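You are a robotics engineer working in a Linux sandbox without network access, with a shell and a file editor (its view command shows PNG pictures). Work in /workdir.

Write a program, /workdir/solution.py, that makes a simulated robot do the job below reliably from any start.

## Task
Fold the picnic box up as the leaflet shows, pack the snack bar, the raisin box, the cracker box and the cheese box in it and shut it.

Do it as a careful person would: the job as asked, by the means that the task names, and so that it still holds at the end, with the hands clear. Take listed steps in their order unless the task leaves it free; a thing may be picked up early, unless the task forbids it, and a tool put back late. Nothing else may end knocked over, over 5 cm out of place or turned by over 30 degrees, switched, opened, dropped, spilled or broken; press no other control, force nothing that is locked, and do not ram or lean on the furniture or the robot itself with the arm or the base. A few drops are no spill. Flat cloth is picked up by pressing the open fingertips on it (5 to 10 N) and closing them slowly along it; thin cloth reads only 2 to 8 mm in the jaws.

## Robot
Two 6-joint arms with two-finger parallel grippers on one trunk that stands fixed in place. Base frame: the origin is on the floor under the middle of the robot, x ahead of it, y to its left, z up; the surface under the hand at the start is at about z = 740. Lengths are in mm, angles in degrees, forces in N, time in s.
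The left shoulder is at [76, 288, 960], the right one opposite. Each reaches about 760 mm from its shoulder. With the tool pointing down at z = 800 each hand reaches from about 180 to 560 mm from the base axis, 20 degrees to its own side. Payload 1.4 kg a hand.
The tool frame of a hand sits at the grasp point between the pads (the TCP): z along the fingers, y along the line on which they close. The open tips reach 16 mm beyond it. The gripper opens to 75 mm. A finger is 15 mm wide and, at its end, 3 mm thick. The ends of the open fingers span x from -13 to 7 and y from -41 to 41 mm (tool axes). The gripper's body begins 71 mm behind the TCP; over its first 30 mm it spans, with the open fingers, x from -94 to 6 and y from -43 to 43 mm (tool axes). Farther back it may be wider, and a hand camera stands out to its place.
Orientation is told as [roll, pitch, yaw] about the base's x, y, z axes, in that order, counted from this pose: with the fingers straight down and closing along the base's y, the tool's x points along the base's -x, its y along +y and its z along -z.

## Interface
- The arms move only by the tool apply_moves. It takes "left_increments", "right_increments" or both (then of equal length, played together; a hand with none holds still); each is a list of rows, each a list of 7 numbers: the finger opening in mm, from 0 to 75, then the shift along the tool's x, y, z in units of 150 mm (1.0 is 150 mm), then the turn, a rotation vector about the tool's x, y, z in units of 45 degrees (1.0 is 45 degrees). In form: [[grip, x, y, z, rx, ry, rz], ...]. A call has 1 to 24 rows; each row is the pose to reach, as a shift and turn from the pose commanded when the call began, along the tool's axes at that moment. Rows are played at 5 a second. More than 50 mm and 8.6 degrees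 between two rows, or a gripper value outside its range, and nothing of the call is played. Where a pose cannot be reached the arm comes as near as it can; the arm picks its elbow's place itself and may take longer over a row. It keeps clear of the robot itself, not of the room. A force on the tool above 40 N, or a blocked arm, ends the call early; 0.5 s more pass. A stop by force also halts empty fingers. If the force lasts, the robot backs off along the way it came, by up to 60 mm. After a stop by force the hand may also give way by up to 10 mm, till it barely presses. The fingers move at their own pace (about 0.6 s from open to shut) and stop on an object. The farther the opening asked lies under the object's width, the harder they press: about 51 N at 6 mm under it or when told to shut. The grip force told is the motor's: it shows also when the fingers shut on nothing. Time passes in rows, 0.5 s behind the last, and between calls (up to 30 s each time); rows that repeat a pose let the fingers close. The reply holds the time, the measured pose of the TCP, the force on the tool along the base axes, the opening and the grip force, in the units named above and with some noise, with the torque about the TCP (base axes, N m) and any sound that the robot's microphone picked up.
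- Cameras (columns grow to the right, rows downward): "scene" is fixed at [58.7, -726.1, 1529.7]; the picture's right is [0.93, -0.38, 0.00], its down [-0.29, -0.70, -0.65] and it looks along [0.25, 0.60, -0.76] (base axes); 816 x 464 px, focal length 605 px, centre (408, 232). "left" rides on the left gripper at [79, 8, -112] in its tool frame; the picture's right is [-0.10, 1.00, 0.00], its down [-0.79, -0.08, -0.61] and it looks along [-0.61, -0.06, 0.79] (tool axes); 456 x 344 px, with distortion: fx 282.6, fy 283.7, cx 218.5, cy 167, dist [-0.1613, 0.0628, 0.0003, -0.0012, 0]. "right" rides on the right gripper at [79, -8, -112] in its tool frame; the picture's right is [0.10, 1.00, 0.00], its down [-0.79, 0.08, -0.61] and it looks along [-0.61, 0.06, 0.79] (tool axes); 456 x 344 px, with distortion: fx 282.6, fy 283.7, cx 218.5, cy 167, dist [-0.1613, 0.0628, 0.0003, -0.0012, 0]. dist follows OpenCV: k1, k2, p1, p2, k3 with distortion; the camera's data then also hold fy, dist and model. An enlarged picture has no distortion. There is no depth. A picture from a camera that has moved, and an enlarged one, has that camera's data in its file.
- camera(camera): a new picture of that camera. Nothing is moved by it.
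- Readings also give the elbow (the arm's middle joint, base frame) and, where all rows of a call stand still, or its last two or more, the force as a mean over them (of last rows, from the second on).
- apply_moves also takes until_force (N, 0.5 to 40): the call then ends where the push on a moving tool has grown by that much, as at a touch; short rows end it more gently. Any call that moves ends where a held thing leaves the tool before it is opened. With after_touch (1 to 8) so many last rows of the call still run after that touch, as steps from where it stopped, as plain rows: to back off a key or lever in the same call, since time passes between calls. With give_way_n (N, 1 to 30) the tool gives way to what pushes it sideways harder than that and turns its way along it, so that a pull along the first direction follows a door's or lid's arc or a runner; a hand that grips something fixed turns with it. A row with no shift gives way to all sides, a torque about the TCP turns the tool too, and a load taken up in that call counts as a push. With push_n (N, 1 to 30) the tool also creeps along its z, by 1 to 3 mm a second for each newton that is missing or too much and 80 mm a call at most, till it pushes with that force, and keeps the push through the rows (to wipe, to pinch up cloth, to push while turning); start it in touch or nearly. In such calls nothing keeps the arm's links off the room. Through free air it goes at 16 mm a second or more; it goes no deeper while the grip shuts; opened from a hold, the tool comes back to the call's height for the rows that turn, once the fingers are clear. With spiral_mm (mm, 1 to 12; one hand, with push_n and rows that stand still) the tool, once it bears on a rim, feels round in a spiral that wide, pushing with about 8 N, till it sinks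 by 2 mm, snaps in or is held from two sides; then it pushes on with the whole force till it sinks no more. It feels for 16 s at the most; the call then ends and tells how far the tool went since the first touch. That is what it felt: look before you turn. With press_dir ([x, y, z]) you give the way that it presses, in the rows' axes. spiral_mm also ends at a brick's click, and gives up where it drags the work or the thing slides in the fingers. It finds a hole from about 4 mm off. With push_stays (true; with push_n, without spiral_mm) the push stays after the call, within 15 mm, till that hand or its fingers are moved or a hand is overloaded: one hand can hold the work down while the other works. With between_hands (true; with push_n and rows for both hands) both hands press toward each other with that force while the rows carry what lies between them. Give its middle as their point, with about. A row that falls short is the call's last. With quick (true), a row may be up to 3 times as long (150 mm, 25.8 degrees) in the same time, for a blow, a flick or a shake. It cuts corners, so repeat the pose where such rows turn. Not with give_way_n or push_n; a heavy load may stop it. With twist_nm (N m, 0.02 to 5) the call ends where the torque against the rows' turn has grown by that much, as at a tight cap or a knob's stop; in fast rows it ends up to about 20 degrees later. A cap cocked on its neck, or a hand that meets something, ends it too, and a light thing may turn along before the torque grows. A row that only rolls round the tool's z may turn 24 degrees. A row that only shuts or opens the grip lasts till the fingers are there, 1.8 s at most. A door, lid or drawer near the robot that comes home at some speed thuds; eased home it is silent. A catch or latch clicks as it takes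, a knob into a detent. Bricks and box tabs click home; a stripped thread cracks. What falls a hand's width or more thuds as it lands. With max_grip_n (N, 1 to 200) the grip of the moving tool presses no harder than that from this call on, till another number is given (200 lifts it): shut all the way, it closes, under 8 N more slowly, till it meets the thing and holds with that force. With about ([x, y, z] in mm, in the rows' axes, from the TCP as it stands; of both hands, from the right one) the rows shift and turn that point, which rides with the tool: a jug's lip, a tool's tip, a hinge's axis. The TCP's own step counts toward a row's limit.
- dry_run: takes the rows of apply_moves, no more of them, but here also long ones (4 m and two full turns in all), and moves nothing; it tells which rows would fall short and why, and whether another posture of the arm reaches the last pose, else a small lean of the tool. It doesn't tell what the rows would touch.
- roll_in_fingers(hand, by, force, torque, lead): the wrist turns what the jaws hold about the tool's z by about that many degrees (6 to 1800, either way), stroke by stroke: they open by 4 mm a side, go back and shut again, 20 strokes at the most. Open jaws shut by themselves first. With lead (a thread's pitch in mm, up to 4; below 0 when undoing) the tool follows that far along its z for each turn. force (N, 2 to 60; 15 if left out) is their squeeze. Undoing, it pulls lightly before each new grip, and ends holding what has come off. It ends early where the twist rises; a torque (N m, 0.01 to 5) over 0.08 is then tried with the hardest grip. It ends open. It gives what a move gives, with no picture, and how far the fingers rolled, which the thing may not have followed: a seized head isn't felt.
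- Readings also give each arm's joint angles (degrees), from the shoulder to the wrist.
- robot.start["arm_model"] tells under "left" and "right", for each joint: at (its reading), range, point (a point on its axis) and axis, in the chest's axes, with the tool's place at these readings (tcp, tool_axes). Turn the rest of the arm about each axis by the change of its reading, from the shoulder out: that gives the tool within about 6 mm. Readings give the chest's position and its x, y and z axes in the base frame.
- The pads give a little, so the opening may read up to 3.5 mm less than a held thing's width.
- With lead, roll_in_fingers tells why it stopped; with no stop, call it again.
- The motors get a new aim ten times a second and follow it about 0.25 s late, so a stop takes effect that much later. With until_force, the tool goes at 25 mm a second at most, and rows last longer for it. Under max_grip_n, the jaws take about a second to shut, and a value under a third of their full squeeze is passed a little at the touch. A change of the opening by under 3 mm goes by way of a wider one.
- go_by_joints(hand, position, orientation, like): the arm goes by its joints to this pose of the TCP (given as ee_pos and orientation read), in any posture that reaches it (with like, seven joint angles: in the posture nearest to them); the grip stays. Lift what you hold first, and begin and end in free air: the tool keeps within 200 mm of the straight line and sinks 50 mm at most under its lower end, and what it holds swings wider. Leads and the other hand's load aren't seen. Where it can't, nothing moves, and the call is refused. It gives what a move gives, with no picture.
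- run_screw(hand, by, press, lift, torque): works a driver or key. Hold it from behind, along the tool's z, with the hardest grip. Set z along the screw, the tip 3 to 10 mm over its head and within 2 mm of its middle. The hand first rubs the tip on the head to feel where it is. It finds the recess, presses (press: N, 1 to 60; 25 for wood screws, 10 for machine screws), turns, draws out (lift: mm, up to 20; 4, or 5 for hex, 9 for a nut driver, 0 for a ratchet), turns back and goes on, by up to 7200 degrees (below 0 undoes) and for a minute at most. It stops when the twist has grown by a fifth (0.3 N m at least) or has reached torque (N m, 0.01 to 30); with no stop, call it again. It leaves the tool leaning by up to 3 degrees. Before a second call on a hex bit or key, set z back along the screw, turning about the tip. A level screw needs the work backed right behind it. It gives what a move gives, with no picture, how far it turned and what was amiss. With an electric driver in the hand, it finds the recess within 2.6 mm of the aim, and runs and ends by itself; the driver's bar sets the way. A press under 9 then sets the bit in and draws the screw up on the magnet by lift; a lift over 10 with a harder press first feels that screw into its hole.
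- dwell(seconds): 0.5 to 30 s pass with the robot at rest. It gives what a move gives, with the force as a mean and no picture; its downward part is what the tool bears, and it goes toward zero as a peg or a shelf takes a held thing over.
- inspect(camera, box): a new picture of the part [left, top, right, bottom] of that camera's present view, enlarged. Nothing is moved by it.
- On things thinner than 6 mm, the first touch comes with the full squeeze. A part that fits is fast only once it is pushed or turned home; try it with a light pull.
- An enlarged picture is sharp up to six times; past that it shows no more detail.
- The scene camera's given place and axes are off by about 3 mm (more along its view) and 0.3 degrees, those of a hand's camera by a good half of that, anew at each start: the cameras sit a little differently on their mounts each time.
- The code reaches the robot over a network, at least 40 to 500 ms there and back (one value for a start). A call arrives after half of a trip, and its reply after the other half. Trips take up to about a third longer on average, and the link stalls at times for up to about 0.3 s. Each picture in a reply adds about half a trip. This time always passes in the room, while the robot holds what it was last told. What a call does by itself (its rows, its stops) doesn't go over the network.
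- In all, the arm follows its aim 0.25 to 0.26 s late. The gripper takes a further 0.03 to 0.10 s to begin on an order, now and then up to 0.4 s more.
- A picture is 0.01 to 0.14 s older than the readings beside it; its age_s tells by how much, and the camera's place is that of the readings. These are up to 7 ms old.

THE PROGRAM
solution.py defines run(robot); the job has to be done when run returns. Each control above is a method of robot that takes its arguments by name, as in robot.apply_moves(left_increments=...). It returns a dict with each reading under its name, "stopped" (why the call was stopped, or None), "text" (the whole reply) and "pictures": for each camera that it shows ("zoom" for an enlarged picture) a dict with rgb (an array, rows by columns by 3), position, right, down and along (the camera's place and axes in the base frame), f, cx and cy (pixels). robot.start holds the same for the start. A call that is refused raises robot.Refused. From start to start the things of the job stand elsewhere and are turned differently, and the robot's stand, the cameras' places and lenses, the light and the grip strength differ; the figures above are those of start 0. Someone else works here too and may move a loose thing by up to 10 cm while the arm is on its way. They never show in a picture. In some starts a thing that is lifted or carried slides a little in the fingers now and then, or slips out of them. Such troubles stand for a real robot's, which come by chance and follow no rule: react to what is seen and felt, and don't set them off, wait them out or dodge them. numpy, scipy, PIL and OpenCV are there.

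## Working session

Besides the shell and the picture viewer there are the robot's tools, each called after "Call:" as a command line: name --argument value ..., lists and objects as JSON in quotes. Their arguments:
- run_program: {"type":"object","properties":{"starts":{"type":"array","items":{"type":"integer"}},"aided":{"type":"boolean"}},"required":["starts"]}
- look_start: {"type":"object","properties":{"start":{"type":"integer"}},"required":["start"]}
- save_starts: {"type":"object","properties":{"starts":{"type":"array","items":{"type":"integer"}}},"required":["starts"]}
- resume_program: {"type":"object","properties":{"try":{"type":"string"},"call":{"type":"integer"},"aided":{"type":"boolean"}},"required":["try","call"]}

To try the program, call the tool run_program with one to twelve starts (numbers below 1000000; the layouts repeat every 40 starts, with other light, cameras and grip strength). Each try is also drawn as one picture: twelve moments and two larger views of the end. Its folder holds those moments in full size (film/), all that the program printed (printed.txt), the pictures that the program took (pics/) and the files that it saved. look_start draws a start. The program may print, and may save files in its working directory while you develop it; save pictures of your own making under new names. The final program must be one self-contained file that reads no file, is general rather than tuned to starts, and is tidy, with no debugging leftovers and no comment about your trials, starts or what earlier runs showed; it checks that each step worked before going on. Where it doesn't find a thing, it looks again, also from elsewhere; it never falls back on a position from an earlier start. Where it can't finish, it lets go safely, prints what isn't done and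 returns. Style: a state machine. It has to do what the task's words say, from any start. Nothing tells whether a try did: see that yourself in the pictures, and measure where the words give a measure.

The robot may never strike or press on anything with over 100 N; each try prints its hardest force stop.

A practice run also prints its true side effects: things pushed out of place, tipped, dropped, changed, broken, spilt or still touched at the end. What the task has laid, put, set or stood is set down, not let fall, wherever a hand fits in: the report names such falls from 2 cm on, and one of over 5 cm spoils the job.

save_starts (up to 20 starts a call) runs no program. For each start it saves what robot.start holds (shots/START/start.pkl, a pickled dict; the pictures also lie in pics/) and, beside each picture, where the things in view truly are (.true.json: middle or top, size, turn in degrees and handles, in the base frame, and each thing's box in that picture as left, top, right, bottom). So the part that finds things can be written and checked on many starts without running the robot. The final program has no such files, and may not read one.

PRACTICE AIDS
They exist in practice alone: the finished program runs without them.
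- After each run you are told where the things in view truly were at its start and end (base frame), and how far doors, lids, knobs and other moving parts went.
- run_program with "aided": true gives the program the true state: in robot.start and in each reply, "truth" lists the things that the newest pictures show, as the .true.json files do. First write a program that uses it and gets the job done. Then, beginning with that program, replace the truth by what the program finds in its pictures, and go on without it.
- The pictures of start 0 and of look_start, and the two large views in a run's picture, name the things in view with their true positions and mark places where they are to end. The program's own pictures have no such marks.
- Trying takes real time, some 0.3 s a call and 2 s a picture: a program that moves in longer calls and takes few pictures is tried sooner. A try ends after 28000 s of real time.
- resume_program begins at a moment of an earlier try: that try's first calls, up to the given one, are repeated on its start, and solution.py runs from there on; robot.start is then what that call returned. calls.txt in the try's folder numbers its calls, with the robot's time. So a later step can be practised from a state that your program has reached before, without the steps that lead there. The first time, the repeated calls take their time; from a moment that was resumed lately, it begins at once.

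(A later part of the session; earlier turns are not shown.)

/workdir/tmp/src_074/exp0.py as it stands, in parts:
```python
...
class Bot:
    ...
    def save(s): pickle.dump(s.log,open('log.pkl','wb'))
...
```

```bash
cd /workdir && cat src/hand.py src/snack.py
```

```text
def read_pose(reading, name):
    turn = Rot.from_euler("xyz", reading[name + "_orientation"], degrees=True).as_matrix()
    return np.array(reading[name + "_ee_pos"], float), turn @ DOWN


def find_tip(view, px):
    """The apex of a dark fingertip near this pixel, or None."""
    x, y = np.round(px).astype(int)
    patch = cv2.resize(view.light[y - 16:y + 20, x - 18:x + 18], None, fx=4, fy=4)
    finger, ground = np.percentile(patch[100:], 10), np.percentile(patch[:60], 25)
    if ground < 1.5 * finger + 5:
        return None
    labels = cv2.connectedComponents((patch < (finger + ground) / 2).astype(np.uint8))[1]
    mask = labels == np.bincount(labels[-1], minlength=2)[1:].argmax() + 1
    top = np.argmax(mask.sum(1) >= 12)
    if not 4 <= top < 100 or mask[top + 12].sum() > 48:
        return None
    return vec(x - 18, y - 16) + (vec(np.nonzero(mask[top:top + 10])[1].mean(), top) - 1.5) / 4


class Hand:
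    """One arm with its gripper and camera, and what is known of the errors of its readings.

    The errors are: offsets of the six joints, a shift of the base, the sag of three joints, and the camera's seat."""

    SPREAD = vec(0.7, 0.7, 0.7, 3, 3, 3, 15, 5, 4, 0.4, 0.5, 0.5, 1.5, 1.5, 1.5, 0.25, 0.25, 0.25)
    STIFFNESS = vec(220, 280, 180, 25, 17, 7)

    def __init__(self, start, name):
        self.name, self.side = name, 1 if name == "left" else -1
        self.arm = Arm(start, name)
        self.errors = np.zeros(len(self.SPREAD))
        self.aim = read_pose(start, name)
        self.q = self.arm.solve(*self.aim)[0]
        self.grip, self.goal, self.load = start[name + "_opening"], None, np.zeros((0, 4))
        view = View(start["pictures"][name])
        self.eye, self.eye_axes = (view.p - self.aim[0]) @ self.aim[1], view.R @ self.aim[1]
        self.cast = colour_cast(view.rgb)

    def true_pose(self, p, R, q, errors=None):
        """Where the tool truly is when it reads p and R, at the joint angles q."""
        e = self.errors if errors is None else errors
        p0, R0, points, dirs = self.arm.chain(q)
        masses = np.array([(points[1] + points[2]) / 2, (points[2] + points[3]) / 2, points[4], p0 + R0 @ vec(-43, 0, -130)])
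        share = vec(1.4, 1.0, 0.45, 0.9) * (np.arange(6)[:, None] < vec(2, 3, 4, 6))
        lever = share @ masses - share.sum(1)[:, None] * points
        torque = 0.0098 * (lever[:, 0] * dirs[:, 1] - lever[:, 1] * dirs[:, 0])
        dq = e[:6] + vec(0, 0, 0, 0.2, 0.15, 0.2) * np.tanh(torque / 0.05)
        dq[1:4] += (e[9:12] + vec(0.2, 1.2, 0.3)) * torque[1:4] / vec(8, 5, 1.5)
        p1, R1 = self.arm.chain(q + dq)[:2]
        return p + p1 - p0 + e[6:9], R1 @ R0.T @ R

    def command(self, p, R, q):
        """The pose to ask for so that the tool truly comes to p and R, its joint angles, and by how much they miss."""
        pc, Rc = p, R
        for _ in range(3):
            q, miss = self.arm.solve(pc, Rc, q)
            pt, Rt = self.true_pose(pc, Rc, q)
            pc, Rc = pc + p - pt, R @ Rt.T @ Rc
        return pc, Rot.from_matrix(Rc).as_matrix(), q, miss

    def pose(self):
        """The true pose that the hand is told to keep."""
        return self.goal or Pose(*self.true_pose(*self.aim, self.q), self.grip)

    def increments(self, rows):
        """The robot's rows for these rows of (joint angles, opening), whose last becomes the hand's aim."""
        (p0, R0), self.goal, out = self.aim, None, []
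        for self.q, self.grip in rows:
            self.aim = p, R = self.arm.chain(self.q)[:2]
            out.append(np.r_[np.clip(self.grip, 0, 75), (p - p0) @ R0 / 150, np.degrees(logm(R0.T @ R)) / 45].tolist())
        return out

    def strain(self, q, force):
        """By how much the joints must be told to go on for the fingertips to push with this force."""
        p, R, points, dirs = self.arm.chain(q)
        return np.degrees(np.cross(dirs, p + 16 * R[:, 2] - points) @ force / 1000 / self.STIFFNESS)

    def give(self, force):
        """How far the fingertips would go in free air when told to push with this force."""
        return self.arm.chain(self.q + self.strain(self.q, force))[0] - self.arm.chain(self.q)[0]

    def balls(self, q=None, grip=None):
        q = self.q if q is None else q
        balls = arm_balls(self.arm, q + self.errors[:6], self.name, self.grip if grip is None else grip, self.load)
        return balls + np.r_[self.errors[6:9] - 3 * EZ, 0]

    def reading_of(self, view):
        R = view.R.T @ self.eye_axes
        p = view.p - R @ self.eye
        return p, R, self.arm.solve(p, R, self.q)[0]

    def tip_pixels(self, view, errors):
        """Where the tips of the open fingers are to be seen."""
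        tips = np.array([(4.7, -39.85, 16), (4.7, 39.85, 16)])
        return view.project(tips, self.eye_axes @ expm(np.radians(errors[15:18])), self.eye + errors[12:15])[0]

    def tips_in(self, views):
        """Where the tips of the open fingers are seen, or None."""
        found = [[find_tip(view, px) for px in self.tip_pixels(view, 0 * self.errors)] for view in views]
        found = [pair for pair in found if all(px is not None for px in pair)]
        return np.median(found, 0) if len(found) > 1 else None

    def camera(self, reading, errors=None):
        """The true axes and place of the hand's camera at this reading."""
        e = self.errors if errors is None else errors
        p, R = self.true_pose(*reading, e)
        return self.eye_axes @ expm(np.radians(e[15:18])) @ R.T, p + R @ (self.eye + e[12:15])


def calibrate(sightings, hands, box):
    """Find both arms' errors and the box's pose from where the cameras saw themselves to be.

    A sighting is (hand or None for the scene camera, reading, view, shift and turn, weight).
    Gives the box, the scene camera's shift and turn, and the disagreement left in each sighting."""
    n = len(Hand.SPREAD)
    spread = np.r_[Hand.SPREAD, Hand.SPREAD, 4, 4, 4, 0.3, 0.3, 0.3, 30, 30, 10]
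    jitter = np.diag(vec(0.6, 0.6, 0.6, 0.2, 0.2, 0.2) ** 2)
    views = [[s[2] for s in sightings if s[0] is hand] for hand in hands]
    tips = [hand.tips_in(seen) for hand, seen in zip(hands, views)]
    roots = [np.linalg.cholesky(np.linalg.inv(np.linalg.inv(s[4]) + jitter)).T for s in sightings]

    def errors(x):
        turn, centre, out = rot(EZ, x[-1]), box.at(0, 0, 0), []
        for (hand, reading, view, moved, _), root in zip(sightings, roots):
            if hand is None:
                R, p = view.R @ expm(np.radians(x[2 * n + 3:2 * n + 6])).T, view.p + x[2 * n:2 * n + 3]
            else:
                R, p = hand.camera(reading, x[hands.index(hand) * n:][:n])
            R, p = R @ turn, centre + turn.T @ (p - centre - vec(x[-3], x[-2], 0))
            model = np.r_[p + 150 * R[2] - view.p - 150 * view.R[2], np.degrees(cv2.Rodrigues(R.T @ view.R)[0].ravel())]
            out.append(root @ (model - moved))
        for i, hand in enumerate(hands):
            if tips[i] is not None:
                out.append((hand.tip_pixels(views[i][0], x[i * n:][:n]) - tips[i]).ravel() / 0.7)
        return np.concatenate(out)

    x = np.zeros(len(spread))
    for soft in (50, 8, 3):
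        x = settle(errors, x, spread, soft, 2)[0]
    for i, hand in enumerate(hands):
        hand.errors = x[i * n:][:n]
    left_over = np.abs(errors(x)[:6 * len(sightings)]).reshape(-1, 6).max(1)
    return Box(box.x + x[-3], box.y + x[-2], box.yaw + x[-1]), x[2 * n:2 * n + 6], left_over


SNACKS = {"snack bar": (125, 34, 21), "cheese box": (46, 20, 50), "cracker box": (52, 22, 56), "raisin box": (42, 19, 56)}
UNKNOWN = 0.125


class Snack:
    """A snack as a block: its middle, its turn, its length, width and height as it lies, and the level under it."""

    def __init__(self, name, x, y, yaw, size=None, level=TABLE):
        self.name, self.x, self.y, self.yaw, self.level = name, x, y, yaw, level
        self.size = vec(*(SNACKS[name] if size is None else size))
        self.parked, self.packed = 0, False

    def put(self, x, y, yaw, level=TABLE):
        return Snack(self.name, x, y, yaw, self.size, level)

    def points(self, local):
        return local @ rot(EZ, self.yaw).T + vec(self.x, self.y, self.level + self.size[2] / 2)

    def balls(self):
        radius = self.size.min() / 2
        grid = np.meshgrid(*[np.linspace(radius - half, half - radius, int(np.ceil(half / radius * 1.5 - 0.5)))
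                             for half in self.size / 2])
        centres = self.points(np.column_stack([g.ravel() for g in grid]))
        return np.c_[centres, np.full(len(centres), radius + 2)]

    def width(self, turn):
        """Its width between fingers that point along this turn from its length."""
        return self.size[1 - round(turn / 90) % 2]

    def grasp(self, turn, lean, near, grip):
        """The fingers astride it, with the wrist leaning toward this turn from its length and nearer to that end by so much."""
        heading = rot(EZ, self.yaw + turn) @ EX
        R = axes(-cos(lean) * EZ - sin(lean) * heading, heading)
        pads = vec(self.x, self.y, self.level + max(15.5, self.size[2] - 22)) + near * heading
        return Pose(pads - 4 * R[:, 2], R, min(75.0, self.width(turn) + grip))

    def corners(self, grow=0.0):
        """The corners of its hull; the bar's wrapper is flat at both ends, and a carton's edges are blunt."""
        cuts = ((13, 0, 0), (0, 1, 9)) if self.name == "snack bar" else ((2, 0, 0), (0, 2, 0), (0, 0, 2))
        signs = np.array([(x, y, z) for x in (-1, 1) for y in (-1, 1) for z in (-1, 1)])
        return self.points(np.vstack([signs * (self.size / 2 - cut + grow) for cut in cuts]))


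def colours(view):
    """Which pixels have the colour of each snack, which that of the bare table, and which are bright."""
    px, seen = view.project(np.array([(x, y, TABLE) for x in range(200, 760, 16) for y in range(-600, 600, 16)]))
    px = px[seen & (sample(view.table, px) > 0)]
    warm, light = (np.median(sample(view.warm, px)), np.median(sample(view.light, px))) if len(px) > 10 else (-0.25, 90)
    return {"raisin box": (view.green < -0.48) & (view.warm > 0.4) & (view.green + 0.5 * view.warm < -0.05),
            "cheese box": (view.green > 0.24) & (view.green + view.warm > 0.24),
            "cracker box": (view.warm < warm - 0.24) & (view.light > 22),
            "snack bar": (view.warm > 0.55) & (view.green > -0.38) & (view.green < 0),
            "table": (view.table > 0) & (np.abs(view.warm - warm) < 0.14) & (view.light < 1.3 * light),
            "bright": view.light > 0.75 * light}


def hull_mask(view, points, shape, origin=0.0, scale=1.0):
    mask = np.zeros(shape, np.uint8)
    px = (view.project(points)[0] - origin + 0.5) * scale - 0.5
    cv2.fillConvexPoly(mask, cv2.convexHull(np.round(np.clip(px, -2000, 3000) * 8).astype(np.int32)), 1, shift=3)
    return mask


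def snack_evidence(view, name, box):
    """Which pixels have the snack's colour, and for each pixel how much speaks for its showing the snack."""
    covered = cv2.dilate(box_mask(view, box), np.ones((9, 9), np.uint8)) > 0
    kinds = colours(view)
    own = kinds[name] & ~(covered & (name == "snack bar"))
    evidence = np.where(kinds["bright"], 0.5, UNKNOWN).astype(np.float32)
    evidence[view.card > 0] = 0.3
    evidence[(view.card > 0) & covered] = -0.6
    evidence[kinds["table"] | kinds["raisin box"] | kinds["cheese box"] | kinds["cracker box"]] = -1
    evidence[own] = 1
    return own, evidence


def match_snack(views, evidence, snack, sizes, yaws, reach, step):
    """Of these sizes and turns, and the places within reach, the snack that covers most evidence."""
    steps = np.arange(-reach, reach + 0.1, step)
    shifts = np.array([(x, y, 0) for x in steps for y in steps])
    centre, crops, found = snack.points(np.zeros((1, 3))), [], []
    for view, image in zip(views, evidence):
        middle = view.project(centre)[0][0]
        scale = np.linalg.norm(centre - view.p) / view.f[0] / max(step / 2, 0.6)
        moved = (view.project(centre + shifts)[0] - middle) * scale
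        half, margin = int(0.8 * np.linalg.norm(snack.size) / max(step / 2, 0.6)), min(int(np.abs(moved).max()) + 2, 80)
        origin = middle - (half + margin) / scale
        warp = np.c_[np.eye(2) * scale, -origin * scale]
        crop = cv2.warpAffine(image, warp, (2 * (half + margin) + 1,) * 2)
        crops.append((crop, middle - half / scale, scale, moved + margin, half))
    for size in sizes:
        for yaw in yaws:
            trial, score = Snack(snack.name, snack.x, snack.y, yaw, size, snack.level), 0
            for view, (crop, origin, scale, moved, half) in zip(views, crops):
                mask = hull_mask(view, trial.corners(), (2 * half + 1,) * 2, origin + 0.5 - 0.5 / scale, scale)
                score = score + sample(cv2.matchTemplate(crop, mask.astype(np.float32), cv2.TM_CCORR), moved[None])[0]
            found.append((score.max(), trial.put(*(centre[0] + shifts[score.argmax()])[:2], yaw, snack.level)))
    return max(found, key=lambda pair: pair[0])[1]


def snack_quality(view, own, evidence, snack):
    """How well a picture bears a snack out, from 0 to 1."""
    inside, near, around = (hull_mask(view, snack.corners(grow), own.shape) > 0 for grow in (-1.5, 4, 12))
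    ring, least_own = around & ~near, 0.4 if snack.name == "snack bar" else 0.04
    if view.project(snack.corners(-3))[1].mean() < 0.5 or inside.sum() < 30 or own[inside].mean() < least_own:
        return 0.0
    filled = 1 - 2 * (evidence[inside] < 0).mean() - (evidence[inside] == UNKNOWN).mean() * 0.6
    return min(filled, 0.3 + (evidence[ring] < 0).mean() - 3 * own[ring].mean())


def fit_snack(views, seen, snack, sizes, turn, reach):
    """The snack of one of these sizes that best fits the pictures, within this turn and reach, and how well it does."""
    shown = [i for i, view in enumerate(views) if view.project(snack.points(np.zeros((1, 3))))[1][0]]
    if not shown:
        return 0.0, snack
    showing, evidence, fits = [views[i] for i in shown], [seen[i][1] for i in shown], []
    for size in sizes:
        fit = match_snack(showing, evidence, snack, [size], snack.yaw + np.arange(-turn, turn + 1, 12.0), reach, 4)
        for fine in ((12, 6, 2), (5, 3, 1)):
            fit = match_snack(showing, evidence, fit, [size], fit.yaw + np.linspace(-fine[0], fine[0], 9), *fine[1:])
        covered = sum(image[hull_mask(view, fit.corners(), image.shape) > 0].sum() for view, image in zip(showing, evidence))
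        fits.append((covered, fit))
    snack = fits[-1][1] if fits[-1][0] > 1.12 * fits[0][0] else fits[0][1]
    return max(snack_quality(views[i], *seen[i], snack) for i in shown), snack


def find_snack(views, name, box, near=None):
    """The snack as it best fits the pictures, or None; with near, only close to that one."""
    seen, places, found = [snack_evidence(view, name, box) for view in views], [], []
    if near:
        quality, snack = fit_snack(views, seen, near, [near.size], 12, 12)
        if quality > 0.7:
            return snack
        found.append((quality, snack))
    for view, (own, _) in zip(views, seen):
        patches = cv2.morphologyEx(own.astype(np.uint8), cv2.MORPH_CLOSE, np.ones((7, 7), np.uint8))
        stats, centres = cv2.connectedComponentsWithStats(patches)[2:]
        for area, place in zip(stats[1:, 4], view.on_level(centres, TABLE + 0.65 * SNACKS[name][2])[1:]):
            area = area * (np.linalg.norm(place - view.p) / view.f[0]) ** 2
            on_table = (place - view.p) @ view.R[2] > 0 and 120 < place[0] < 860 and abs(place[1]) < 680
            if on_table and (1500 if name == "snack bar" else 150) < area < 12000:
                places.append((area, *place[:2]))
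    if near:
        places = [place for place in places if np.hypot(place[1] - near.x, place[2] - near.y) < 150]
    length, width, height = SNACKS[name]
    sizes = [(length, width, height)] + [(height, length, width)] * (name != "snack bar")
    while places and len(found) < 7:
        snack = Snack(name, *max(places)[1:], 0)
        places = [place for place in places if np.hypot(place[1] - snack.x, place[2] - snack.y) > 35]
        quality, snack = fit_snack(views, seen, snack, sizes, 84, 36)
        found.append((quality - 0.1 * bool(near), snack))
    quality, snack = max(found, key=lambda pair: pair[0], default=(0, None))
    return snack if quality > (0.3 if near else 0.55) else None
```

```bash
cd /workdir && cat src/view.py; ls runs/074_start5004 runs/074_start5004/pics | head -80
```

```text
def chroma(rgb):
    r, g, b = cv2.GaussianBlur(rgb.astype(np.float32), (0, 0), 0.7).transpose(2, 0, 1)
    return np.log((r + 6) / (b + 6)), np.log((g + 6) / (r + 6)), (r + g + b) / 3, (r + g) / 2 - b


def colour_cast(rgb):
    """How far a camera's picture of the table, its bluest large surface, is off the table's plain colour."""
    warm, green, light, _ = chroma(rgb)
    blue = np.where(light > 35, green - warm, -9)
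    table = np.abs(blue - np.percentile(blue, 94) + 0.05) < 0.1
    return np.median(warm[table]) + 0.25, np.median(green[table]) - 0.15


class View:
    """One picture with its camera; R takes the base frame to the camera's axes."""

    def __init__(self, picture, cast=None):
        self.rgb = picture["rgb"]
        self.R = Rot.from_matrix([picture["right"], picture["down"], picture["along"]]).as_matrix()
        self.p = np.array(picture["position"], float)
        self.f = vec(picture["f"], picture.get("fy", picture["f"]))
        self.centre = vec(picture["cx"], picture["cy"]) - 0.5
        self.dist = np.array(picture.get("dist", np.zeros(5)), float)
        self.size = vec(*self.rgb.shape[1::-1])
        cast = cast or colour_cast(self.rgb)
        warm, green, self.light, self.yellow = chroma(self.rgb)
        self.warm, self.green = warm - cast[0], green - cast[1]
        self.card = ((self.warm > 0.65) & (self.green > -0.45) & (self.green < -0.08)).astype(np.float32)
        self.table = ((self.green - self.warm > 0.2) & (self.warm > -0.6) & (self.green < 0.32)).astype(np.float32)
        plain = np.median(self.light[self.table > 0]) if self.table.any() else 90
        self.bare = np.maximum(self.table, (self.warm < 0.45) & (self.light > plain))

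    def project(self, points, R=None, p=None):
        """Pixels of these points, and which of them lie in the picture."""
        c = (points - (self.p if p is None else p)) @ (self.R if R is None else R).T
        xy = c[:, :2] / np.maximum(c[:, 2:], 1.0)
        r2 = (xy * xy).sum(1, keepdims=True)
        k1, k2, p1, p2, _ = self.dist
        near = np.minimum(r2, 2.0)
        swirl = 2 * xy[:, :1] * xy[:, 1:] * vec(p1, p2) + (near + 2 * xy * xy) * vec(p2, p1)
        px = (xy * (1 + k1 * near + k2 * near * near) + swirl) * self.f + self.centre
        return px, (c[:, 2] > 20) & (r2[:, 0] < 2) & (px > 2).all(1) & (px < self.size - 3).all(1)

    def rays(self, px):
        K = np.array([[self.f[0], 0, self.centre[0]], [0, self.f[1], self.centre[1]], [0, 0, 1]])
        xy = cv2.undistortPoints(np.asarray(px, float).reshape(-1, 1, 2), K, self.dist).reshape(-1, 2)
        return np.c_[xy, np.ones(len(xy))] @ self.R

    def on_level(self, px, z):
        d = self.rays(px)
        return self.p + d * ((z - self.p[2]) / d[:, 2:])


def sample(image, px):
    px = px.astype(np.float32)
    if px.ndim == 2:
        return image[tuple(np.clip(np.round(px[:, ::-1]).astype(int), 0, np.array(image.shape[:2]) - 1).T)]
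    return cv2.remap(image, px[..., 0], px[..., 1], cv2.INTER_LINEAR, borderMode=cv2.BORDER_REPLICATE)


def depth_to_card(origin, points, Rs, ts, skip=None):
    """For the ray to each point, the share of its length at which it first meets a panel."""
    first = np.full(len(points), np.inf)
    for i, name in enumerate(NAMES):
        o, d = (origin - ts[i]) @ Rs[i], (points - origin) @ Rs[i]
        k = (BOARD / 2 - o[2]) / np.where(np.abs(d[:, 2]) < 1e-6, 1e-6, d[:, 2])
        hit = (k > 0) & within(PANELS[name][3], o[:2] + k[:, None] * d[:, :2], 0.5)
        if skip is not None:
            hit &= skip != i
        first = np.where(hit, np.minimum(first, k), first)
    return first


def find_edges(view, box, reach, R=None, p=None):
    """Look for the box's outline within reach (mm) of where it is expected: panels, flat points, pixels, normals."""
    eye = view.p if p is None else p
    Rs, ts = box.frames()
    Rp, tp = Rs[EDGE_PANEL], ts[EDGE_PANEL]
    above = np.einsum("ij,ij->i", eye - tp, Rp[:, :, 2]) - BOARD / 2
    flat = np.c_[EDGE_AT + EDGE_CREASE[:, None] * EDGE_NORMAL, np.where(above > 0, BOARD, 0.0)]
    points = np.einsum("nij,nj->ni", Rp, flat) + tp
    out = np.einsum("nij,nj->ni", Rp[:, :, :2], EDGE_NORMAL)
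    px, seen = view.project(points, R, p)
    far = np.linalg.norm(points - eye, axis=1)
    along = view.project(points + np.cross(Rp[:, :, 2], out), R, p)[0] - px
    normal = np.c_[along[:, 1], -along[:, 0]] / (np.linalg.norm(along, axis=1)[:, None] + 1e-9)
    across = ((view.project(points + out, R, p)[0] - px) * normal).sum(1)
    normal *= np.sign(across)[:, None]
    scale = view.f[0] / far
    seen &= np.abs(across) > 0.2 * scale
    seen &= depth_to_card(eye, points, Rs, ts, EDGE_PANEL) > 1 - 4 / far
    seen &= np.isinf(depth_to_card(eye, points + 6 * out, Rs, ts))
    i = np.flatnonzero(seen)
    if len(i) == 0:
        return i, flat[i], px[i], normal[i], scale[i]
    span = np.clip(reach * scale[i], 2.5, 60)[:, None]
    steps = np.arange(-int(span.max()) - 2, int(span.max()) + 3, 1.0)
    line = px[i, None] + normal[i, None] * steps[:, None]
    drop = sample(view.yellow, line - 0.7 * normal[i, None]) - sample(view.yellow, line + 0.7 * normal[i, None])
    beyond = line + normal[i, None] * (3 + 2.2 * scale[i, None, None])
    good = (sample(view.card, line - 2.5 * normal[i, None]) > 0.5) & (sample(view.table, beyond) > 0.5)
    score = np.where(good & (np.abs(steps) <= span), drop * np.exp(-0.5 * (steps / span) ** 2), 0)
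    k = np.clip(score.argmax(1), 1, len(steps) - 2)
    a, b, c = (drop[np.arange(len(i)), k + j] for j in (-1, 0, 1))
    shift = steps[k] + np.clip(0.5 * (a - c) / np.minimum(a - 2 * b + c, -1e-3), -1, 1)
    found = score.max(1) > 7
    i, shift = i[found], shift[found]
    return EDGE_PANEL[i], flat[i], px[i] + normal[i] * shift[:, None], normal[i], scale[i]


def edge_errors(view, edges, frames, R=None, p=None):
    """How far the outline lies from the edges found, in units of what is to be expected."""
    panel, flat, px, normal, scale = edges
    points = np.einsum("nij,nj->ni", frames[0][panel], flat) + frames[1][panel]
    return ((view.project(points, R, p)[0] - px) * normal).sum(1) / np.hypot(0.5, 0.5 * scale)


def settle(errors, x, spread, soft=1.5, rounds=3):
    """Robust least squares of errors(x), with x held to zero by its spread; also gives the weight of the result."""
    for _ in range(rounds):
        e = errors(x)
        J = np.column_stack([(errors(x + d) - e) / 1e-3 for d in np.eye(len(x)) * 1e-3])
        w = 1 / (1 + (e / soft) ** 2)
        weight = J.T @ (J * w[:, None]) + np.diag(1 / spread ** 2)
        x = x - np.linalg.solve(weight, J.T @ (w * e) + x / spread ** 2)
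    return x, weight


def box_mask(view, box):
    """The pixels that the box covers."""
    mask = np.zeros(view.card.shape, np.uint8)
    for R, t, name in zip(*box.frames(), NAMES):
        corners = PANELS[name][3]
        rim = np.linspace(corners, np.roll(corners, -1, 0), 3, endpoint=False).transpose(1, 0, 2).reshape(-1, 2)
        px = view.project(np.c_[rim, np.full(len(rim), BOARD / 2)] @ R.T + t)[0]
        cv2.fillPoly(mask, [np.round(np.clip(px, -2000, 3000)).astype(np.int32)], 1)
    return mask


def agreement(view, box):
    """Card minus background inside the box's outline, counted in pixels."""
    inside = box_mask(view, box) > 0
    return view.card[inside].sum() - view.bare[inside].sum()


def search_folds(views, box, folds):
    """The box with these folds as they best fit the pictures, roughly; one that does not show stays as it is."""
    for name in folds:
        angles = box.folds[name] + np.arange(-160, 120, 5.0)
        angles = [*angles[(angles > -36) & (angles < 56)], EAR_IN] if "ear" in name else angles[(angles > -6) & (angles < 104)]
        scores = [sum(agreement(v, box.folded({name: a})) for v in views) - 2.5 * abs(a - box.folds[name]) for a in angles]
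        box = box.folded({name: angles[np.argmax(scores)]})
    return box


def misfit(views, box):
    """The share of the box's picture that shows table, or that is missing from the card around it."""
    wrong, right = 0, 1
    for view in views:
        mask, blur = box_mask(view, box), np.ones((7, 7), np.uint8)
        around = cv2.dilate(mask, blur, iterations=5) - cv2.dilate(mask, blur, iterations=2)
        wrong += (view.table * cv2.erode(mask, blur)).sum() + (view.card * around).sum()
        right += (view.card * mask).sum()
    return wrong / right


def search_box(views, box, reach, turn):
    """The pose within this reach and turn of the given one that best fits the pictures, roughly."""
    Rs, ts = Box(0, 0, 0, box.folds).frames()
    inner = np.einsum("nij,nj->ni", Rs[EDGE_PANEL, :, :2], EDGE_AT - 9 * EDGE_NORMAL) + ts[EDGE_PANEL]
    outer = np.einsum("nij,nj->ni", Rs[EDGE_PANEL, :, :2], EDGE_AT + 9 * EDGE_NORMAL) + ts[EDGE_PANEL]
    best, step = box.folded({}), max(reach / 14, 4.0)
    while True:
        shifts = np.arange(-reach, reach + 0.1, step)
        shifts = np.array([(x, y, 0) for x in shifts for y in shifts]) + vec(best.x, best.y, 0)
        clear = [np.isinf(depth_to_card(v.p, outer @ rot(EZ, best.yaw).T + vec(best.x, best.y, 0), *best.frames())) for v in views]
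        found = []
        for yaw in best.yaw + np.linspace(-turn, turn, 2 * int(np.ceil(turn * 3 / step)) + 1):
            score = np.zeros(len(shifts))
            for view, free in zip(views, clear):
                for points, sign in ((inner[free][::3], 1), (inner[~free][::12], 1), (outer[free][::3], -1)):
                    px, seen = view.project((points @ rot(EZ, yaw).T + shifts[:, None]).reshape(-1, 3))
                    score += sign * (seen * sample(view.card - view.table, px)).reshape(len(shifts), -1).sum(1)
            found.append((score.max(), *shifts[score.argmax(), :2], yaw))
        best.x, best.y, best.yaw = max(found)[1:]
        if step <= 4:
            return best
        reach, turn, step = 1.5 * step, step / 2, max(step / 3, 4.0)


def moved_camera(view, x):
    """The camera's axes and place after a shift and a turn (degrees) about a point before it."""
    turn = expm(np.radians(x[3:]))
    pivot = view.p + 150 * view.R[2]
    return view.R @ turn.T, pivot + x[:3] + turn @ (view.p - pivot)


def place_camera(view, box, spread):
    """Where a camera truly is, from the box's outline: its shift and turn, and the weight of that; None if it is not seen."""
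    seeming, pivot, frames = search_box([view], box, 56, 8), view.p + 150 * view.R[2], box.frames()
    x = np.r_[box.at(*seeming.local(pivot)) - pivot, 0, 0, box.yaw - seeming.yaw]
    for reach in (24, 16, 10, 6, 3, 2):
        edges = find_edges(view, box, reach, *moved_camera(view, x))
        if len(edges[0]) < 35:
            return None
        x, weight = settle(lambda y: edge_errors(view, edges, frames, *moved_camera(view, y)), x, spread, max(1.5, reach / 2))
    if np.median(np.abs(edge_errors(view, edges, frames, *moved_camera(view, x)))) > 0.8:
        return None
    return x, weight


def fit_box(views, box, folds=()):
    """Fit the box's pose and these folds to its edges; gives the box and the number of edge points that agree with it."""
    spread = np.r_[15, 15, 5, np.full(len(folds), 12.0), np.tile([0.3, 0.3, 1.0, 0.3, 0.3, 0.3], len(views))]
    n = 3 + len(folds)

    def posed(x):
        new = Box(box.x + x[0], box.y + x[1], box.yaw + x[2], box.folds)
        new.folds.update({name: box.folds[name] + d for name, d in zip(folds, x[3:])})
        return new, [moved_camera(v, y) for v, y in zip(views, x[n:].reshape(-1, 6))]

    def errors(x):
        new, cameras = posed(x)
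        frames = new.frames()
        return np.concatenate([edge_errors(v, e, frames, *c) for v, e, c in zip(views, edges, cameras)])

    x = np.zeros(len(spread))
    for reach in (12, 7.2, 3.6, 2):
        new, cameras = posed(x)
        edges = [find_edges(v, new, reach, *c) for v, c in zip(views, cameras)]
        x = settle(errors, x, spread, max(1.5, reach / 2))[0]
    return posed(x)[0], int((np.abs(errors(x)) < 2).sum())
runs/074_start5004:
calls.txt
film
film.png
pics
printed.txt
solution.py

runs/074_start5004/pics:
000_left.json
000_left.png
000_right.json
000_right.png
000_scene.json
000_scene.png
002_scene.json
002_scene.png
003_scene.json
003_scene.png
007_left.json
007_left.png
008_right.json
008_right.png
012_left.json
012_left.png
013_right.json
013_right.png
017_left.json
017_left.png
018_right.json
018_right.png
022_left.json
022_left.png
023_right.json
023_right.png
026_left.json
026_left.png
028_right.json
028_right.png
032_left.json
032_left.png
033_right.json
033_right.png
042_scene.json
042_scene.png
043_scene.json
043_scene.png
047_left.json
047_left.png
048_right.json
048_right.png
052_left.json
052_left.png
053_right.json
053_right.png
057_left.json
057_left.png
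058_right.json
058_right.png
062_left.json
062_left.png
063_right.json
063_right.png
067_left.json
067_left.png
068_right.json
068_right.png
072_left.json
072_left.png
073_right.json
073_right.png
082_scene.json
082_scene.png
083_scene.json
083_scene.png
087_left.json
087_left.png
088_right.json
088_right.png
091_left.json
```

```bash
cd /workdir && cat src/rig.py src/dev.py mk.py; head -45 runs/074_start5004/calls.txt | cut -c1-200; cat runs/074_start5004/pics/007_left.json
```

```text
class Rig:
    """Moves the two hands and takes pictures, in true poses, and knows what is in the way."""

    MARGINS = vec(18, 14, 45, 60, 14, 10)
    DETOURS = ((0, 0, 45), (0, 45, 45), (0, 0, 100), (-50, 60, 80), (0, 130, 90), (-60, 0, 170), (0, 200, 160))

    def __init__(self, robot):
        self.robot, self.reading = robot, robot.start
        self.hands = [Hand(robot.start, name) for name in HANDS]
        self.scene_error = np.zeros(6)
        self.box, self.snacks = None, {}
        self.worker, self.clicks = self.hands[0], 0

    def note(self, *words, **more): pass

    def other(self, hand):
        return self.hands[hand is self.hands[0]]

    def play(self, rows, **options):
        """Play rows of (joint angles, opening) for each hand. Card that slips from between the fingers is no reason to stop."""
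        for _ in range(40):
            count = max(len(r) for r in rows.values())
            size = int(np.ceil(count / np.ceil(count / 24)))
            rows = {hand: r + r[-1:] * (count - len(r)) for hand, r in rows.items()}
            increments = {hand.name + "_increments": hand.increments(r[:size]) for hand, r in rows.items()}
            try:
                self.reading = self.robot.apply_moves(**increments, **options)
            except self.robot.Refused as refusal:
                self.reading = {**self.reading, "heard": None, "stopped": "refused (%s)" % refusal}
            self.clicks += str(self.reading.get("heard")).count("click")
            stopped = self.reading["stopped"] or ""
            if stopped or any("out of reach" in key for key in self.reading):
                still = {hand: (hand.q, hand.goal) for hand in self.hands if stopped and hand not in rows}
                for hand in [*rows, *still]:
                    self.take_reading(hand)
                row = re.search(r"row (\d+).*left the tool", stopped)
                require(row and not any(len(hand.load) for hand in rows), "a move was cut short, " + (stopped or "out of reach"))
                for hand, (q, goal) in still.items():
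                    self.play({hand: self.joint_rows(hand, [(hand.q, hand.grip), (q, hand.grip)])})
                    hand.goal = goal
                row = min(int(row[1]), size) - 1
                rows = {hand: self.joint_rows(hand, [(hand.q, r[row][1]), r[row]]) + r[row + 1:] for hand, r in rows.items()}
            elif size == count:
                return
            else:
                rows = {hand: r[size:] for hand, r in rows.items()}
        raise Trouble("a move does not come to its end")

    def take_reading(self, hand):
        hand.q = hand.arm.solve(*read_pose(self.reading, hand.name), hand.q)[0]
        hand.aim, hand.goal = hand.arm.chain(hand.q)[:2], None

    def joint_rows(self, hand, stops, step=44, turn=8.2):
        """Rows that lead by straight lines of the joints through these (joint angles, opening)."""
        rows = []
        for (q0, g0), (q1, g1) in zip(stops, stops[1:]):
            poses = [hand.arm.chain(q0 + (q1 - q0) * k)[:2] for k in np.linspace(0, 1, 5)]
            need = max(max(np.linalg.norm(b[0] - a[0]) / step, np.degrees(np.linalg.norm(logm(a[1].T @ b[1]))) / turn)
                       for a, b in zip(poses, poses[1:]))
            n = max(1, int(np.ceil(4 * need)))
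            rows += [(q0 + (q1 - q0) * k / n, g0 + (g1 - g0) * k / n) for k in range(1, n + 1)]
        return rows

    def move(self, paths, step=20.0, turn=6.0, **options):
        """Lead each hand by straight lines through its poses, all in step."""
        stops = {hand: [(hand.q, hand.grip)] for hand in paths}
        legs = [list(zip([hand.pose()] + path, path)) for hand, path in paths.items()]
        for pairs in zip(*legs):
            need = max(max(np.linalg.norm(b.p - a.p) / step, np.degrees(np.linalg.norm(logm(a.R.T @ b.R))) / turn,
                           np.linalg.norm((b.push - a.push) * vec(1, 1, 0.4)) / 2.5) for a, b in pairs)
            n = max(1, int(np.ceil(need - 0.01)))
            for hand, (a, b) in zip(paths, pairs):
                for k in np.arange(1, n + 1) / n:
                    q = hand.command(a.p + (b.p - a.p) * k, a.R @ expm(logm(a.R.T @ b.R) * k), stops[hand][-1][0])[2]
                    stops[hand].append((q + hand.strain(q, a.push + (b.push - a.push) * k), a.grip + (b.grip - a.grip) * k))
        self.play({hand: self.joint_rows(hand, s) for hand, s in stops.items()}, **options)
        for hand, path in paths.items():
            hand.goal = path[-1]

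    def felt_pose(self, hand):
        """The true pose of the hand by its last reading."""
        return Pose(*hand.true_pose(*read_pose(self.reading, hand.name), hand.q), self.opening(hand))

    def felt_tip(self, hand):
        return tip_of(self.felt_pose(hand))

    def opening(self, hand):
        return self.reading[hand.name + "_opening"]

    def holds(self, hand):
        """Whether something keeps the fingers from closing as far as they are told to."""
        return self.opening(hand) > hand.grip + 0.7

    def force(self, hand):
        return np.array(self.reading[hand.name + "_wrist_force"])

    def lag(self, hand):
        """How far the hand is from where it is told to be."""
        return read_pose(self.reading, hand.name)[0] - hand.aim[0]

    def true_up(self, hand):
        """In free air: make up for what the hand has fallen short of its command."""
        if np.linalg.norm(self.lag(hand)) > 3.5:
            goal = hand.q, hand.grip
            self.take_reading(hand)
            self.play({hand: self.joint_rows(hand, [(hand.q, hand.grip), goal])})

    def set_grip(self, hand, grip, **options):
        self.play({hand: [(hand.q, grip)] * 2}, **options)

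    def wait(self, seconds):
        self.reading = self.robot.dwell(seconds=seconds)

    def room(self, hand, q, grip, others=None):
        """The arm's distances from table, box, stand, other arm and snacks, and how far its elbow is from straight."""
        balls = hand.balls(q, grip)
        out = np.r_[np.full(5, 500.0), q[2] - hand.arm.lo[2]]
        out[0] = (balls[:, 2] - balls[:, 3]).min() - TABLE
        out[2] = stand_gap(balls[4:])
        out[3] = gap(balls, self.other(hand).balls() if others is None else others)
        if self.box is not None:
            out[1] = card_gaps(balls[6:], self.box).min()
        if self.snacks:
            out[4] = gap(balls, np.vstack([snack.balls() for snack in self.snacks.values()]))
        return out

    def reach(self, hand, pose, miss=1.5):
        """Joint angles for a pose, or None if the arm can't take it."""
        q, off = hand.command(pose.p, pose.R, hand.arm.q0)[2:]
        return q if off <= miss else None

    def plan(self, hand, pose):
        """Rows that take the hand through free air to a pose, or None."""
        here, start = hand.pose(), (hand.q, hand.grip)
        goal = (hand.command(pose.p, pose.R, hand.arm.q0)[2], pose.grip)
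        others = self.other(hand).balls()
        least = np.minimum(self.MARGINS, np.minimum(self.room(hand, *start, others), self.room(hand, *goal, others)) - 2)

        def aside(a, shift):
            return hand.command(a.p + shift, a.R, hand.arm.q0)[2], a.grip

        def free(a, b):
            n = int(np.abs(b[0] - a[0]).max() / 2.5) + 2
            shares = sorted(np.arange(1, n + 1) / n, key=lambda k: abs(k - 0.5))
            return all((self.room(hand, a[0] + (b[0] - a[0]) * k, a[1] + (b[1] - a[1]) * k, others) >= least).all() for k in shares)

        shifts = [vec(x, hand.side * y, z) for x, y, z in self.DETOURS]
        leave = [start] + [s for s in (aside(here, d) for d in shifts + [-70 * here.R[:, 2]]) if free(start, s)]
        enter = [goal] + [s for s in (aside(pose, d) for d in shifts + [-70 * pose.R[:, 2]]) if free(s, goal)]
        home = (hand.command(*self.rest_pose(hand)[:2], hand.arm.q0)[2], pose.grip)
        ways = [[start, a] + via + [b, goal] for a in leave for b in enter for via in ([], [home])]
        for way in sorted(ways, key=lambda w: sum(np.abs(b[0] - a[0]).max() for a, b in zip(w, w[1:]))):
            if all(free(a, b) for a, b in zip(way[1:-2], way[2:-1])):
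                return self.joint_rows(hand, way[:1] + [b for a, b in zip(way, way[1:]) if b is not a])
        return None

    def rest_pose(self, hand, grip=None):
        return Pose(vec(310, hand.side * 460, 900), axes(-EZ, vec(-1, hand.side * 0.3, 0)), hand.grip if grip is None else grip)

    def travel(self, goals, **options):
        """Take hands through free air to their poses: together if they keep clear of each other, else in turn."""
        plans = {hand: self.plan(hand, pose) for hand, pose in goals.items()}
        if len(plans) == 2:
            (a, rows_a), (b, rows_b) = plans.items()
            if not (rows_a and rows_b) or any(
                    gap(a.balls(*rows_a[min(i, len(rows_a) - 1)]), b.balls(*rows_b[min(i, len(rows_b) - 1)])) < self.MARGINS[3]
                    for i in range(max(len(rows_a), len(rows_b)))):
                for hand in sorted(goals, key=lambda h: -gap(h.balls(self.reach(h, goals[h], 50)), self.other(h).balls())):
                    self.travel({hand: goals[hand]}, **options)
                return
        require(all(plans.values()), "there is no free way for the %s hand" % next(iter(plans)).name)
        self.play(plans, **options)

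    def look(self, hand, true=True):
        """A picture of a hand's camera, or of the scene camera for None."""
        name = hand.name if hand else "scene"
        picture = self.robot.camera(camera=name)["pictures"][name]
        if hand is None:
            view = View(picture)
            if true:
                view.R, view.p = view.R @ expm(np.radians(self.scene_error[3:])).T, view.p + self.scene_error[:3]
            return view
        view = View(picture, hand.cast)
        if true:
            view.R, view.p = hand.camera(hand.reading_of(view))
        return view


# ---------------- development harness
import pickle, base64, zlib, time, sys
TN = {'front wall': 'front', 'back wall': 'back', 'lid': 'lid', 'tuck flap': 'tuck', 'lid flap': 'tuck'}
for s_ in HANDS:
    TN.update({s_ + ' outer wall': s_ + ' outer', s_ + ' wall top': s_ + ' top', s_ + ' inner wall': s_ + ' inner', s_ + ' front ear': s_ + ' front ear', s_ + ' back ear': s_ + ' back ear', s_ + ' lid wing': s_ + ' wing'})
def short(n): return ''.join(w[0] for w in n.split()).upper() if ' ' in n else n[:2]
OUT = []
def print(*a):
    OUT.append(' '.join(map(str, a))); open('notes.txt', 'a').write(OUT[-1] + '\n')
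class Counted:
    def __init__(s, robot, n): s.robot, s.n, s.start, s.Refused, s.log, s.truth = robot, n, robot.start, robot.Refused, [], robot.start.get('truth', []); s.known = {}
    def __getattr__(s, name):
        def call(**kw):
            r = getattr(s.robot, name)(**kw); s.n += 1; s.truth = r.get('truth', s.truth); s.known.update({t['name']: t for t in s.truth})
            s.log.append((s.n, name, {k: v for k, v in r.items() if k not in ('pictures', 'arm_model')}, [h.q.copy() for h in s.job.hands]))
            odd = [str(v)[:90] for k, v in r.items() if v and (k == 'stopped' or 'out of reach' in k or 'sound' in k or 'heard' in k)]
            if odd: print('   !', s.n, *odd)
            return r
        return call
def overlay(v, B, k=1):
    im = cv2.resize(v.rgb[:, :, ::-1], None, fx=k, fy=k, interpolation=cv2.INTER_CUBIC).copy(); Rs, ts = B.frames()
    for i, n in enumerate(NAMES):
        o = PANELS[n][3]; P = np.vstack([np.linspace(a, b, 8) for a, b in zip(o, np.roll(o, -1, 0))]); px, ok = v.project(np.c_[P, np.full(len(P), 1.5)] @ Rs[i].T + ts[i])
        q = np.round(((px + .5) * k - .5) * 16).astype(np.int32)
        for j in range(len(q) - 1):
            if ok[j] and ok[j + 1]: cv2.line(im, tuple(map(int, q[j])), tuple(map(int, q[j + 1])), (0, 0, 255), 1, cv2.LINE_AA, 4)
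    return im
class Dev(Job):
    def note(self, *words, views=(), box=None, found=None):
        R = self.robot; T = {t['name']: t for t in R.truth}; out = [R.n, *[round(float(w), 1) if isinstance(w, (float, np.floating)) else w.round(1).tolist() if isinstance(w, np.ndarray) else w for w in words]]
        if found is not None:
            for n, s in found.items():
                t = R.known.get(n); out.append(n[:4] + (' NONE' if s is None else ' %d %d' % (s.x, s.y) + ('L' if s.size[2] != SNACKS[n][2] else '') + (' (%.0f %.0f %.0f%s)' % (s.x - t['centre'][0], s.y - t['centre'][1], (s.yaw - t['yaw'] + 90) % 180 - 90, ' tilt' * (t['tilt'] > 3)) if t else '')))
            if found: pickle.dump(([(v.rgb, v.R, v.p, v.f, v.centre, v.dist) for v in views], vars(self.box), vars(self.box), list(R.known.values())), open('s%03d.pkl' % R.n, 'wb'))
        elif box is not None:
            out = out[:3] + ['est', round(box.x, 1), round(box.y, 1), round(box.yaw, 1), {short(k): round(float(a)) for k, a in box.folds.items() if k in words[2]}, 'mis', round(float(misfit(views, box)), 3)]
            for i, v in enumerate(views): cv2.imwrite('z%03d%s.png' % (R.n, 'abcd'[i]), overlay(v, box))
            pickle.dump(([(v.rgb, v.R, v.p, v.f, v.centre, v.dist) for v in views], vars(self.box), vars(box), R.truth), open('m%03d.pkl' % R.n, 'wb'))
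        elif self.box is not None:
            h = self.worker; p, Rm = h.true_pose(*read_pose(self.reading, h.name), h.q); g = h.pose()
            out += ['tip', self.box.local(p + Rm @ vec(-1.5, 0, 16)).round().astype(int).tolist(), 'd', ((p + 16 * Rm[:, 2] - g.p - 16 * g.R[:, 2]) @ rot(EZ, self.box.yaw)).round().astype(int).tolist(), 'a', int(np.degrees(np.linalg.norm(logm(Rm.T @ g.R)))), 'F', [int(x) for x in self.reading[h.name + '_wrist_force']], 'H', int(self.reading[self.other(h).name + '_wrist_force'][2])]
        if 'picnic box' in T:
            b = T['picnic box']; out += ['|', int(b['centre'][0]), int(b['centre'][1]), int(b['yaw'] + 90), *(['tilt', b['tilt']] if b['tilt'] else [])]
            out += [' '.join('%s%d' % (short(TN.get(n[11:], n)), round(t['now'])) for n, t in T.items() if 'now' in t and abs(t['now']) > 1.9)]
        print(*out)
    def tab(self, hand, *w):
        T = {t['name'][11:]: t.get('now') for t in self.robot.truth}; o, t, i = (T.get(hand.name + n, 0) for n in (' outer wall', ' wall top', ' inner wall'))
        p = vec(108.2, 1.5) + 63.1 * vec(cos(o), sin(o)) + 6.9 * vec(cos(o + t), sin(o + t)) + 63.8 * vec(cos(o + t + i), sin(o + t + i))
        print(self.robot.n, 'tab', *w, o, t, i, p.round(1), 'open', self.reading[hand.name + '_opening'], self.reading[hand.name + '_finger_force'], [int(x) for x in self.reading[hand.name + '_wrist_force']])
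    def zoom(self, w=110, at=(0, 0, 40)):
        px = View(self.scene_picture).project(self.box.at(*at)[None])[0][0]
        r = self.robot.inspect(camera='scene', box=[int(max(0, px[0] - w)), int(max(0, px[1] - w * .57)), int(min(816, px[0] + w)), int(min(464, px[1] + w * .57))])
        cv2.imwrite('z%03ds.png' % self.robot.n, r['pictures']['zoom']['rgb'][:, :, ::-1])
    def tipshot(self, hand):
        r = self.robot.inspect(camera=hand.name, box=[150, 75, 302, 189])
        cv2.imwrite('z%03dt.png' % self.robot.n, r['pictures']['zoom']['rgb'][:, :, ::-1])
def pack(o):
    if isinstance(o, dict): return {k: pack(v) for k, v in o.items()}
    if isinstance(o, list): return [pack(v) for v in o]
    if isinstance(o, Pose): return ('POSE', tuple(o))
    if type(o).__name__ in ('Hand', 'Arm', 'Box', 'Snack'): return ('OBJ', type(o).__name__, pack(vars(o)))
    return o
def unpack(o):
    if isinstance(o, dict): return {k: unpack(v) for k, v in o.items()}
    if isinstance(o, list): return [unpack(v) for v in o]
    if isinstance(o, tuple) and len(o) == 2 and isinstance(o[0], str) and o[0] == 'POSE': return Pose(*o[1])
    if isinstance(o, tuple) and len(o) == 3 and isinstance(o[0], str) and o[0] == 'OBJ':
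        x = object.__new__(globals()[o[1]]); vars(x).update(unpack(o[2])); return x
    return o
def snap(job, state):
    d = {k: v for k, v in vars(job).items() if k not in ('robot', 'carried')}; d['worker'] = job.hands.index(job.worker); d['reading'] = {k: v for k, v in job.reading.items() if k not in ('pictures', 'truth', 'text')}
    d['rim'] = job.rim and (job.hands.index(job.rim.hand), *job.rim[1:])
    open('snap_%s_%d.txt' % (state, job.robot.n), 'w').write(base64.b64encode(zlib.compress(pickle.dumps((job.robot.n, state, pack(d))))).decode())
    print('==', state, job.robot.n, 't', job.reading.get('time_s'))
def watched(state):
    def f(self, *a):
        snap(self, state)
        return 'done' if state == LAST else getattr(Job, state)(self, *a)
    return f
for s_ in [*STATES, 'recover']: setattr(Dev, s_, watched(s_))
def run(robot):
    if SNAP:
        n, state, d = pickle.loads(zlib.decompress(base64.b64decode(SNAP))); job = object.__new__(Dev); vars(job).update(unpack(d))
        job.robot = Counted(robot, n); job.worker = job.hands[job.worker]; state = FIRST or state
        job.rim = d.get('rim') and Rim(job.hands[d['rim'][0]], *d['rim'][1:]); job.box = job.box.folded({})
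        for x in job.snacks.values(): vars(x).setdefault('parked', True); vars(x).setdefault('packed', False)
    else:
        job = Dev(Counted(robot, 0)); state = 'survey'; job.scene_picture = dict(robot.start['pictures']['scene'], rgb=np.zeros((464, 816, 3), np.uint8))
    job.robot.job = job
    try:
        if state == 'exp': state = job.exp()
        job.run(state)
    finally:
        job.note('end')
        sys.stdout.write('\n'.join([x for x in OUT[:-TAIL] if x.startswith('Trying')] + OUT[-TAIL:]) + '\n')
        pickle.dump(job.robot.log, open('log.pkl', 'wb'))
"""mk.py [LAST] [snapfile [FIRST]]: build a development solution.py;  mk.py final: the clean one"""
import sys,os,re
a=sys.argv[1:]+['']*3
src=''.join(open(f'/workdir/src/{n}.py').read() for n in('base','model','geo','view','hand','snack','rig','skills','job'))
if a[0]=='final':
    src=src.replace("    def note(self, *words, **more): pass\n\n","")
    src=re.sub(r'(?m)^ *self\.(note|tab)\(.*\n','',src)
else:
    src+=f"\nTAIL={os.environ.get('TAIL',40 if a[1] else 1)}\nLAST={a[0]!r}\nFIRST={a[2]!r}\nSNAP={open(a[1]).read() if a[1] else ''!r}\n"+open('/workdir/src/dev.py').read()
    if a[2].startswith('exp'): src+='\n'+open('/workdir/src/exp.py').read()
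compile(src,'solution','exec')
open('/workdir/solution.py','w').write(src)
1 3.1 s apply_moves
2 3.3 s camera
3 4.6 s camera
4 8.9 s apply_moves
5 10.2 s dwell
6 10.4 s camera
7 11.3 s camera
8 14.4 s apply_moves
9 15.6 s dwell
10 15.8 s camera
11 16.6 s camera
12 19.6 s apply_moves
13 20.8 s dwell
14 21.1 s camera
15 22.0 s camera
16 25.4 s apply_moves
17 26.6 s dwell
18 26.9 s camera
19 27.8 s camera
20 30.4 s apply_moves
21 31.6 s dwell
22 31.9 s camera
23 32.8 s camera
24 36.0 s apply_moves
25 37.3 s dwell
26 37.5 s camera
27 38.5 s camera
28 41.1 s apply_moves
29 43.3 s apply_moves
30 44.5 s apply_moves
31 46.6 s apply_moves
32 50.7 s apply_moves
33 52.0 s apply_moves
34 52.2 s camera
35 53.4 s camera
36 57.9 s apply_moves
37 59.1 s dwell
38 59.4 s camera
39 60.2 s camera
40 63.4 s apply_moves
41 64.7 s dwell
42 64.9 s camera
43 65.8 s camera
44 69.2 s apply_moves
45 70.5 s dwell
{"position": [357.0, 166.8, 1020.3], "right": [0.9947, -0.0916, 0.0472], "down": [-0.0945, -0.6275, 0.7728], "along": [-0.0411, -0.7732, -0.6328], "f": 282.6, "cx": 218.5, "cy": 167.0, "fy": 283.7, "dist": [-0.1613, 0.0628, 0.0003, -0.0012, 0], "model": "radial", "age_s": 0.085}
```

```bash
cd /workdir && cat > tmp/mont.py <<'E'
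import sys,glob
from PIL import Image, ImageDraw
def mont(files,out,cols=4,w=456):
    ims=[Image.open(f).convert('RGB') for f in files]
    ims=[im.resize((w,int(im.height*w/im.width))) for im in ims]
    h=max(im.height for im in ims)
    rows=(len(ims)+cols-1)//cols
    M=Image.new('RGB',(cols*w,rows*h))
    for i,(im,f) in enumerate(zip(ims,files)):
        ImageDraw.Draw(im).text((4,4),f.split('/')[-1],fill=(255,0,255))
        M.paste(im,((i%cols)*w,(i//cols)*h))
    M.save(out)
if __name__=='__main__':
    mont(sys.argv[3:],sys.argv[1],int(sys.argv[2]))
E
python3 tmp/mont.py tmp/m.png 4 runs/074_start5004/pics/00[3-9]_*.png runs/074_start5004/pics/0[123]?_*.png && echo ok
```

```text
ok
```

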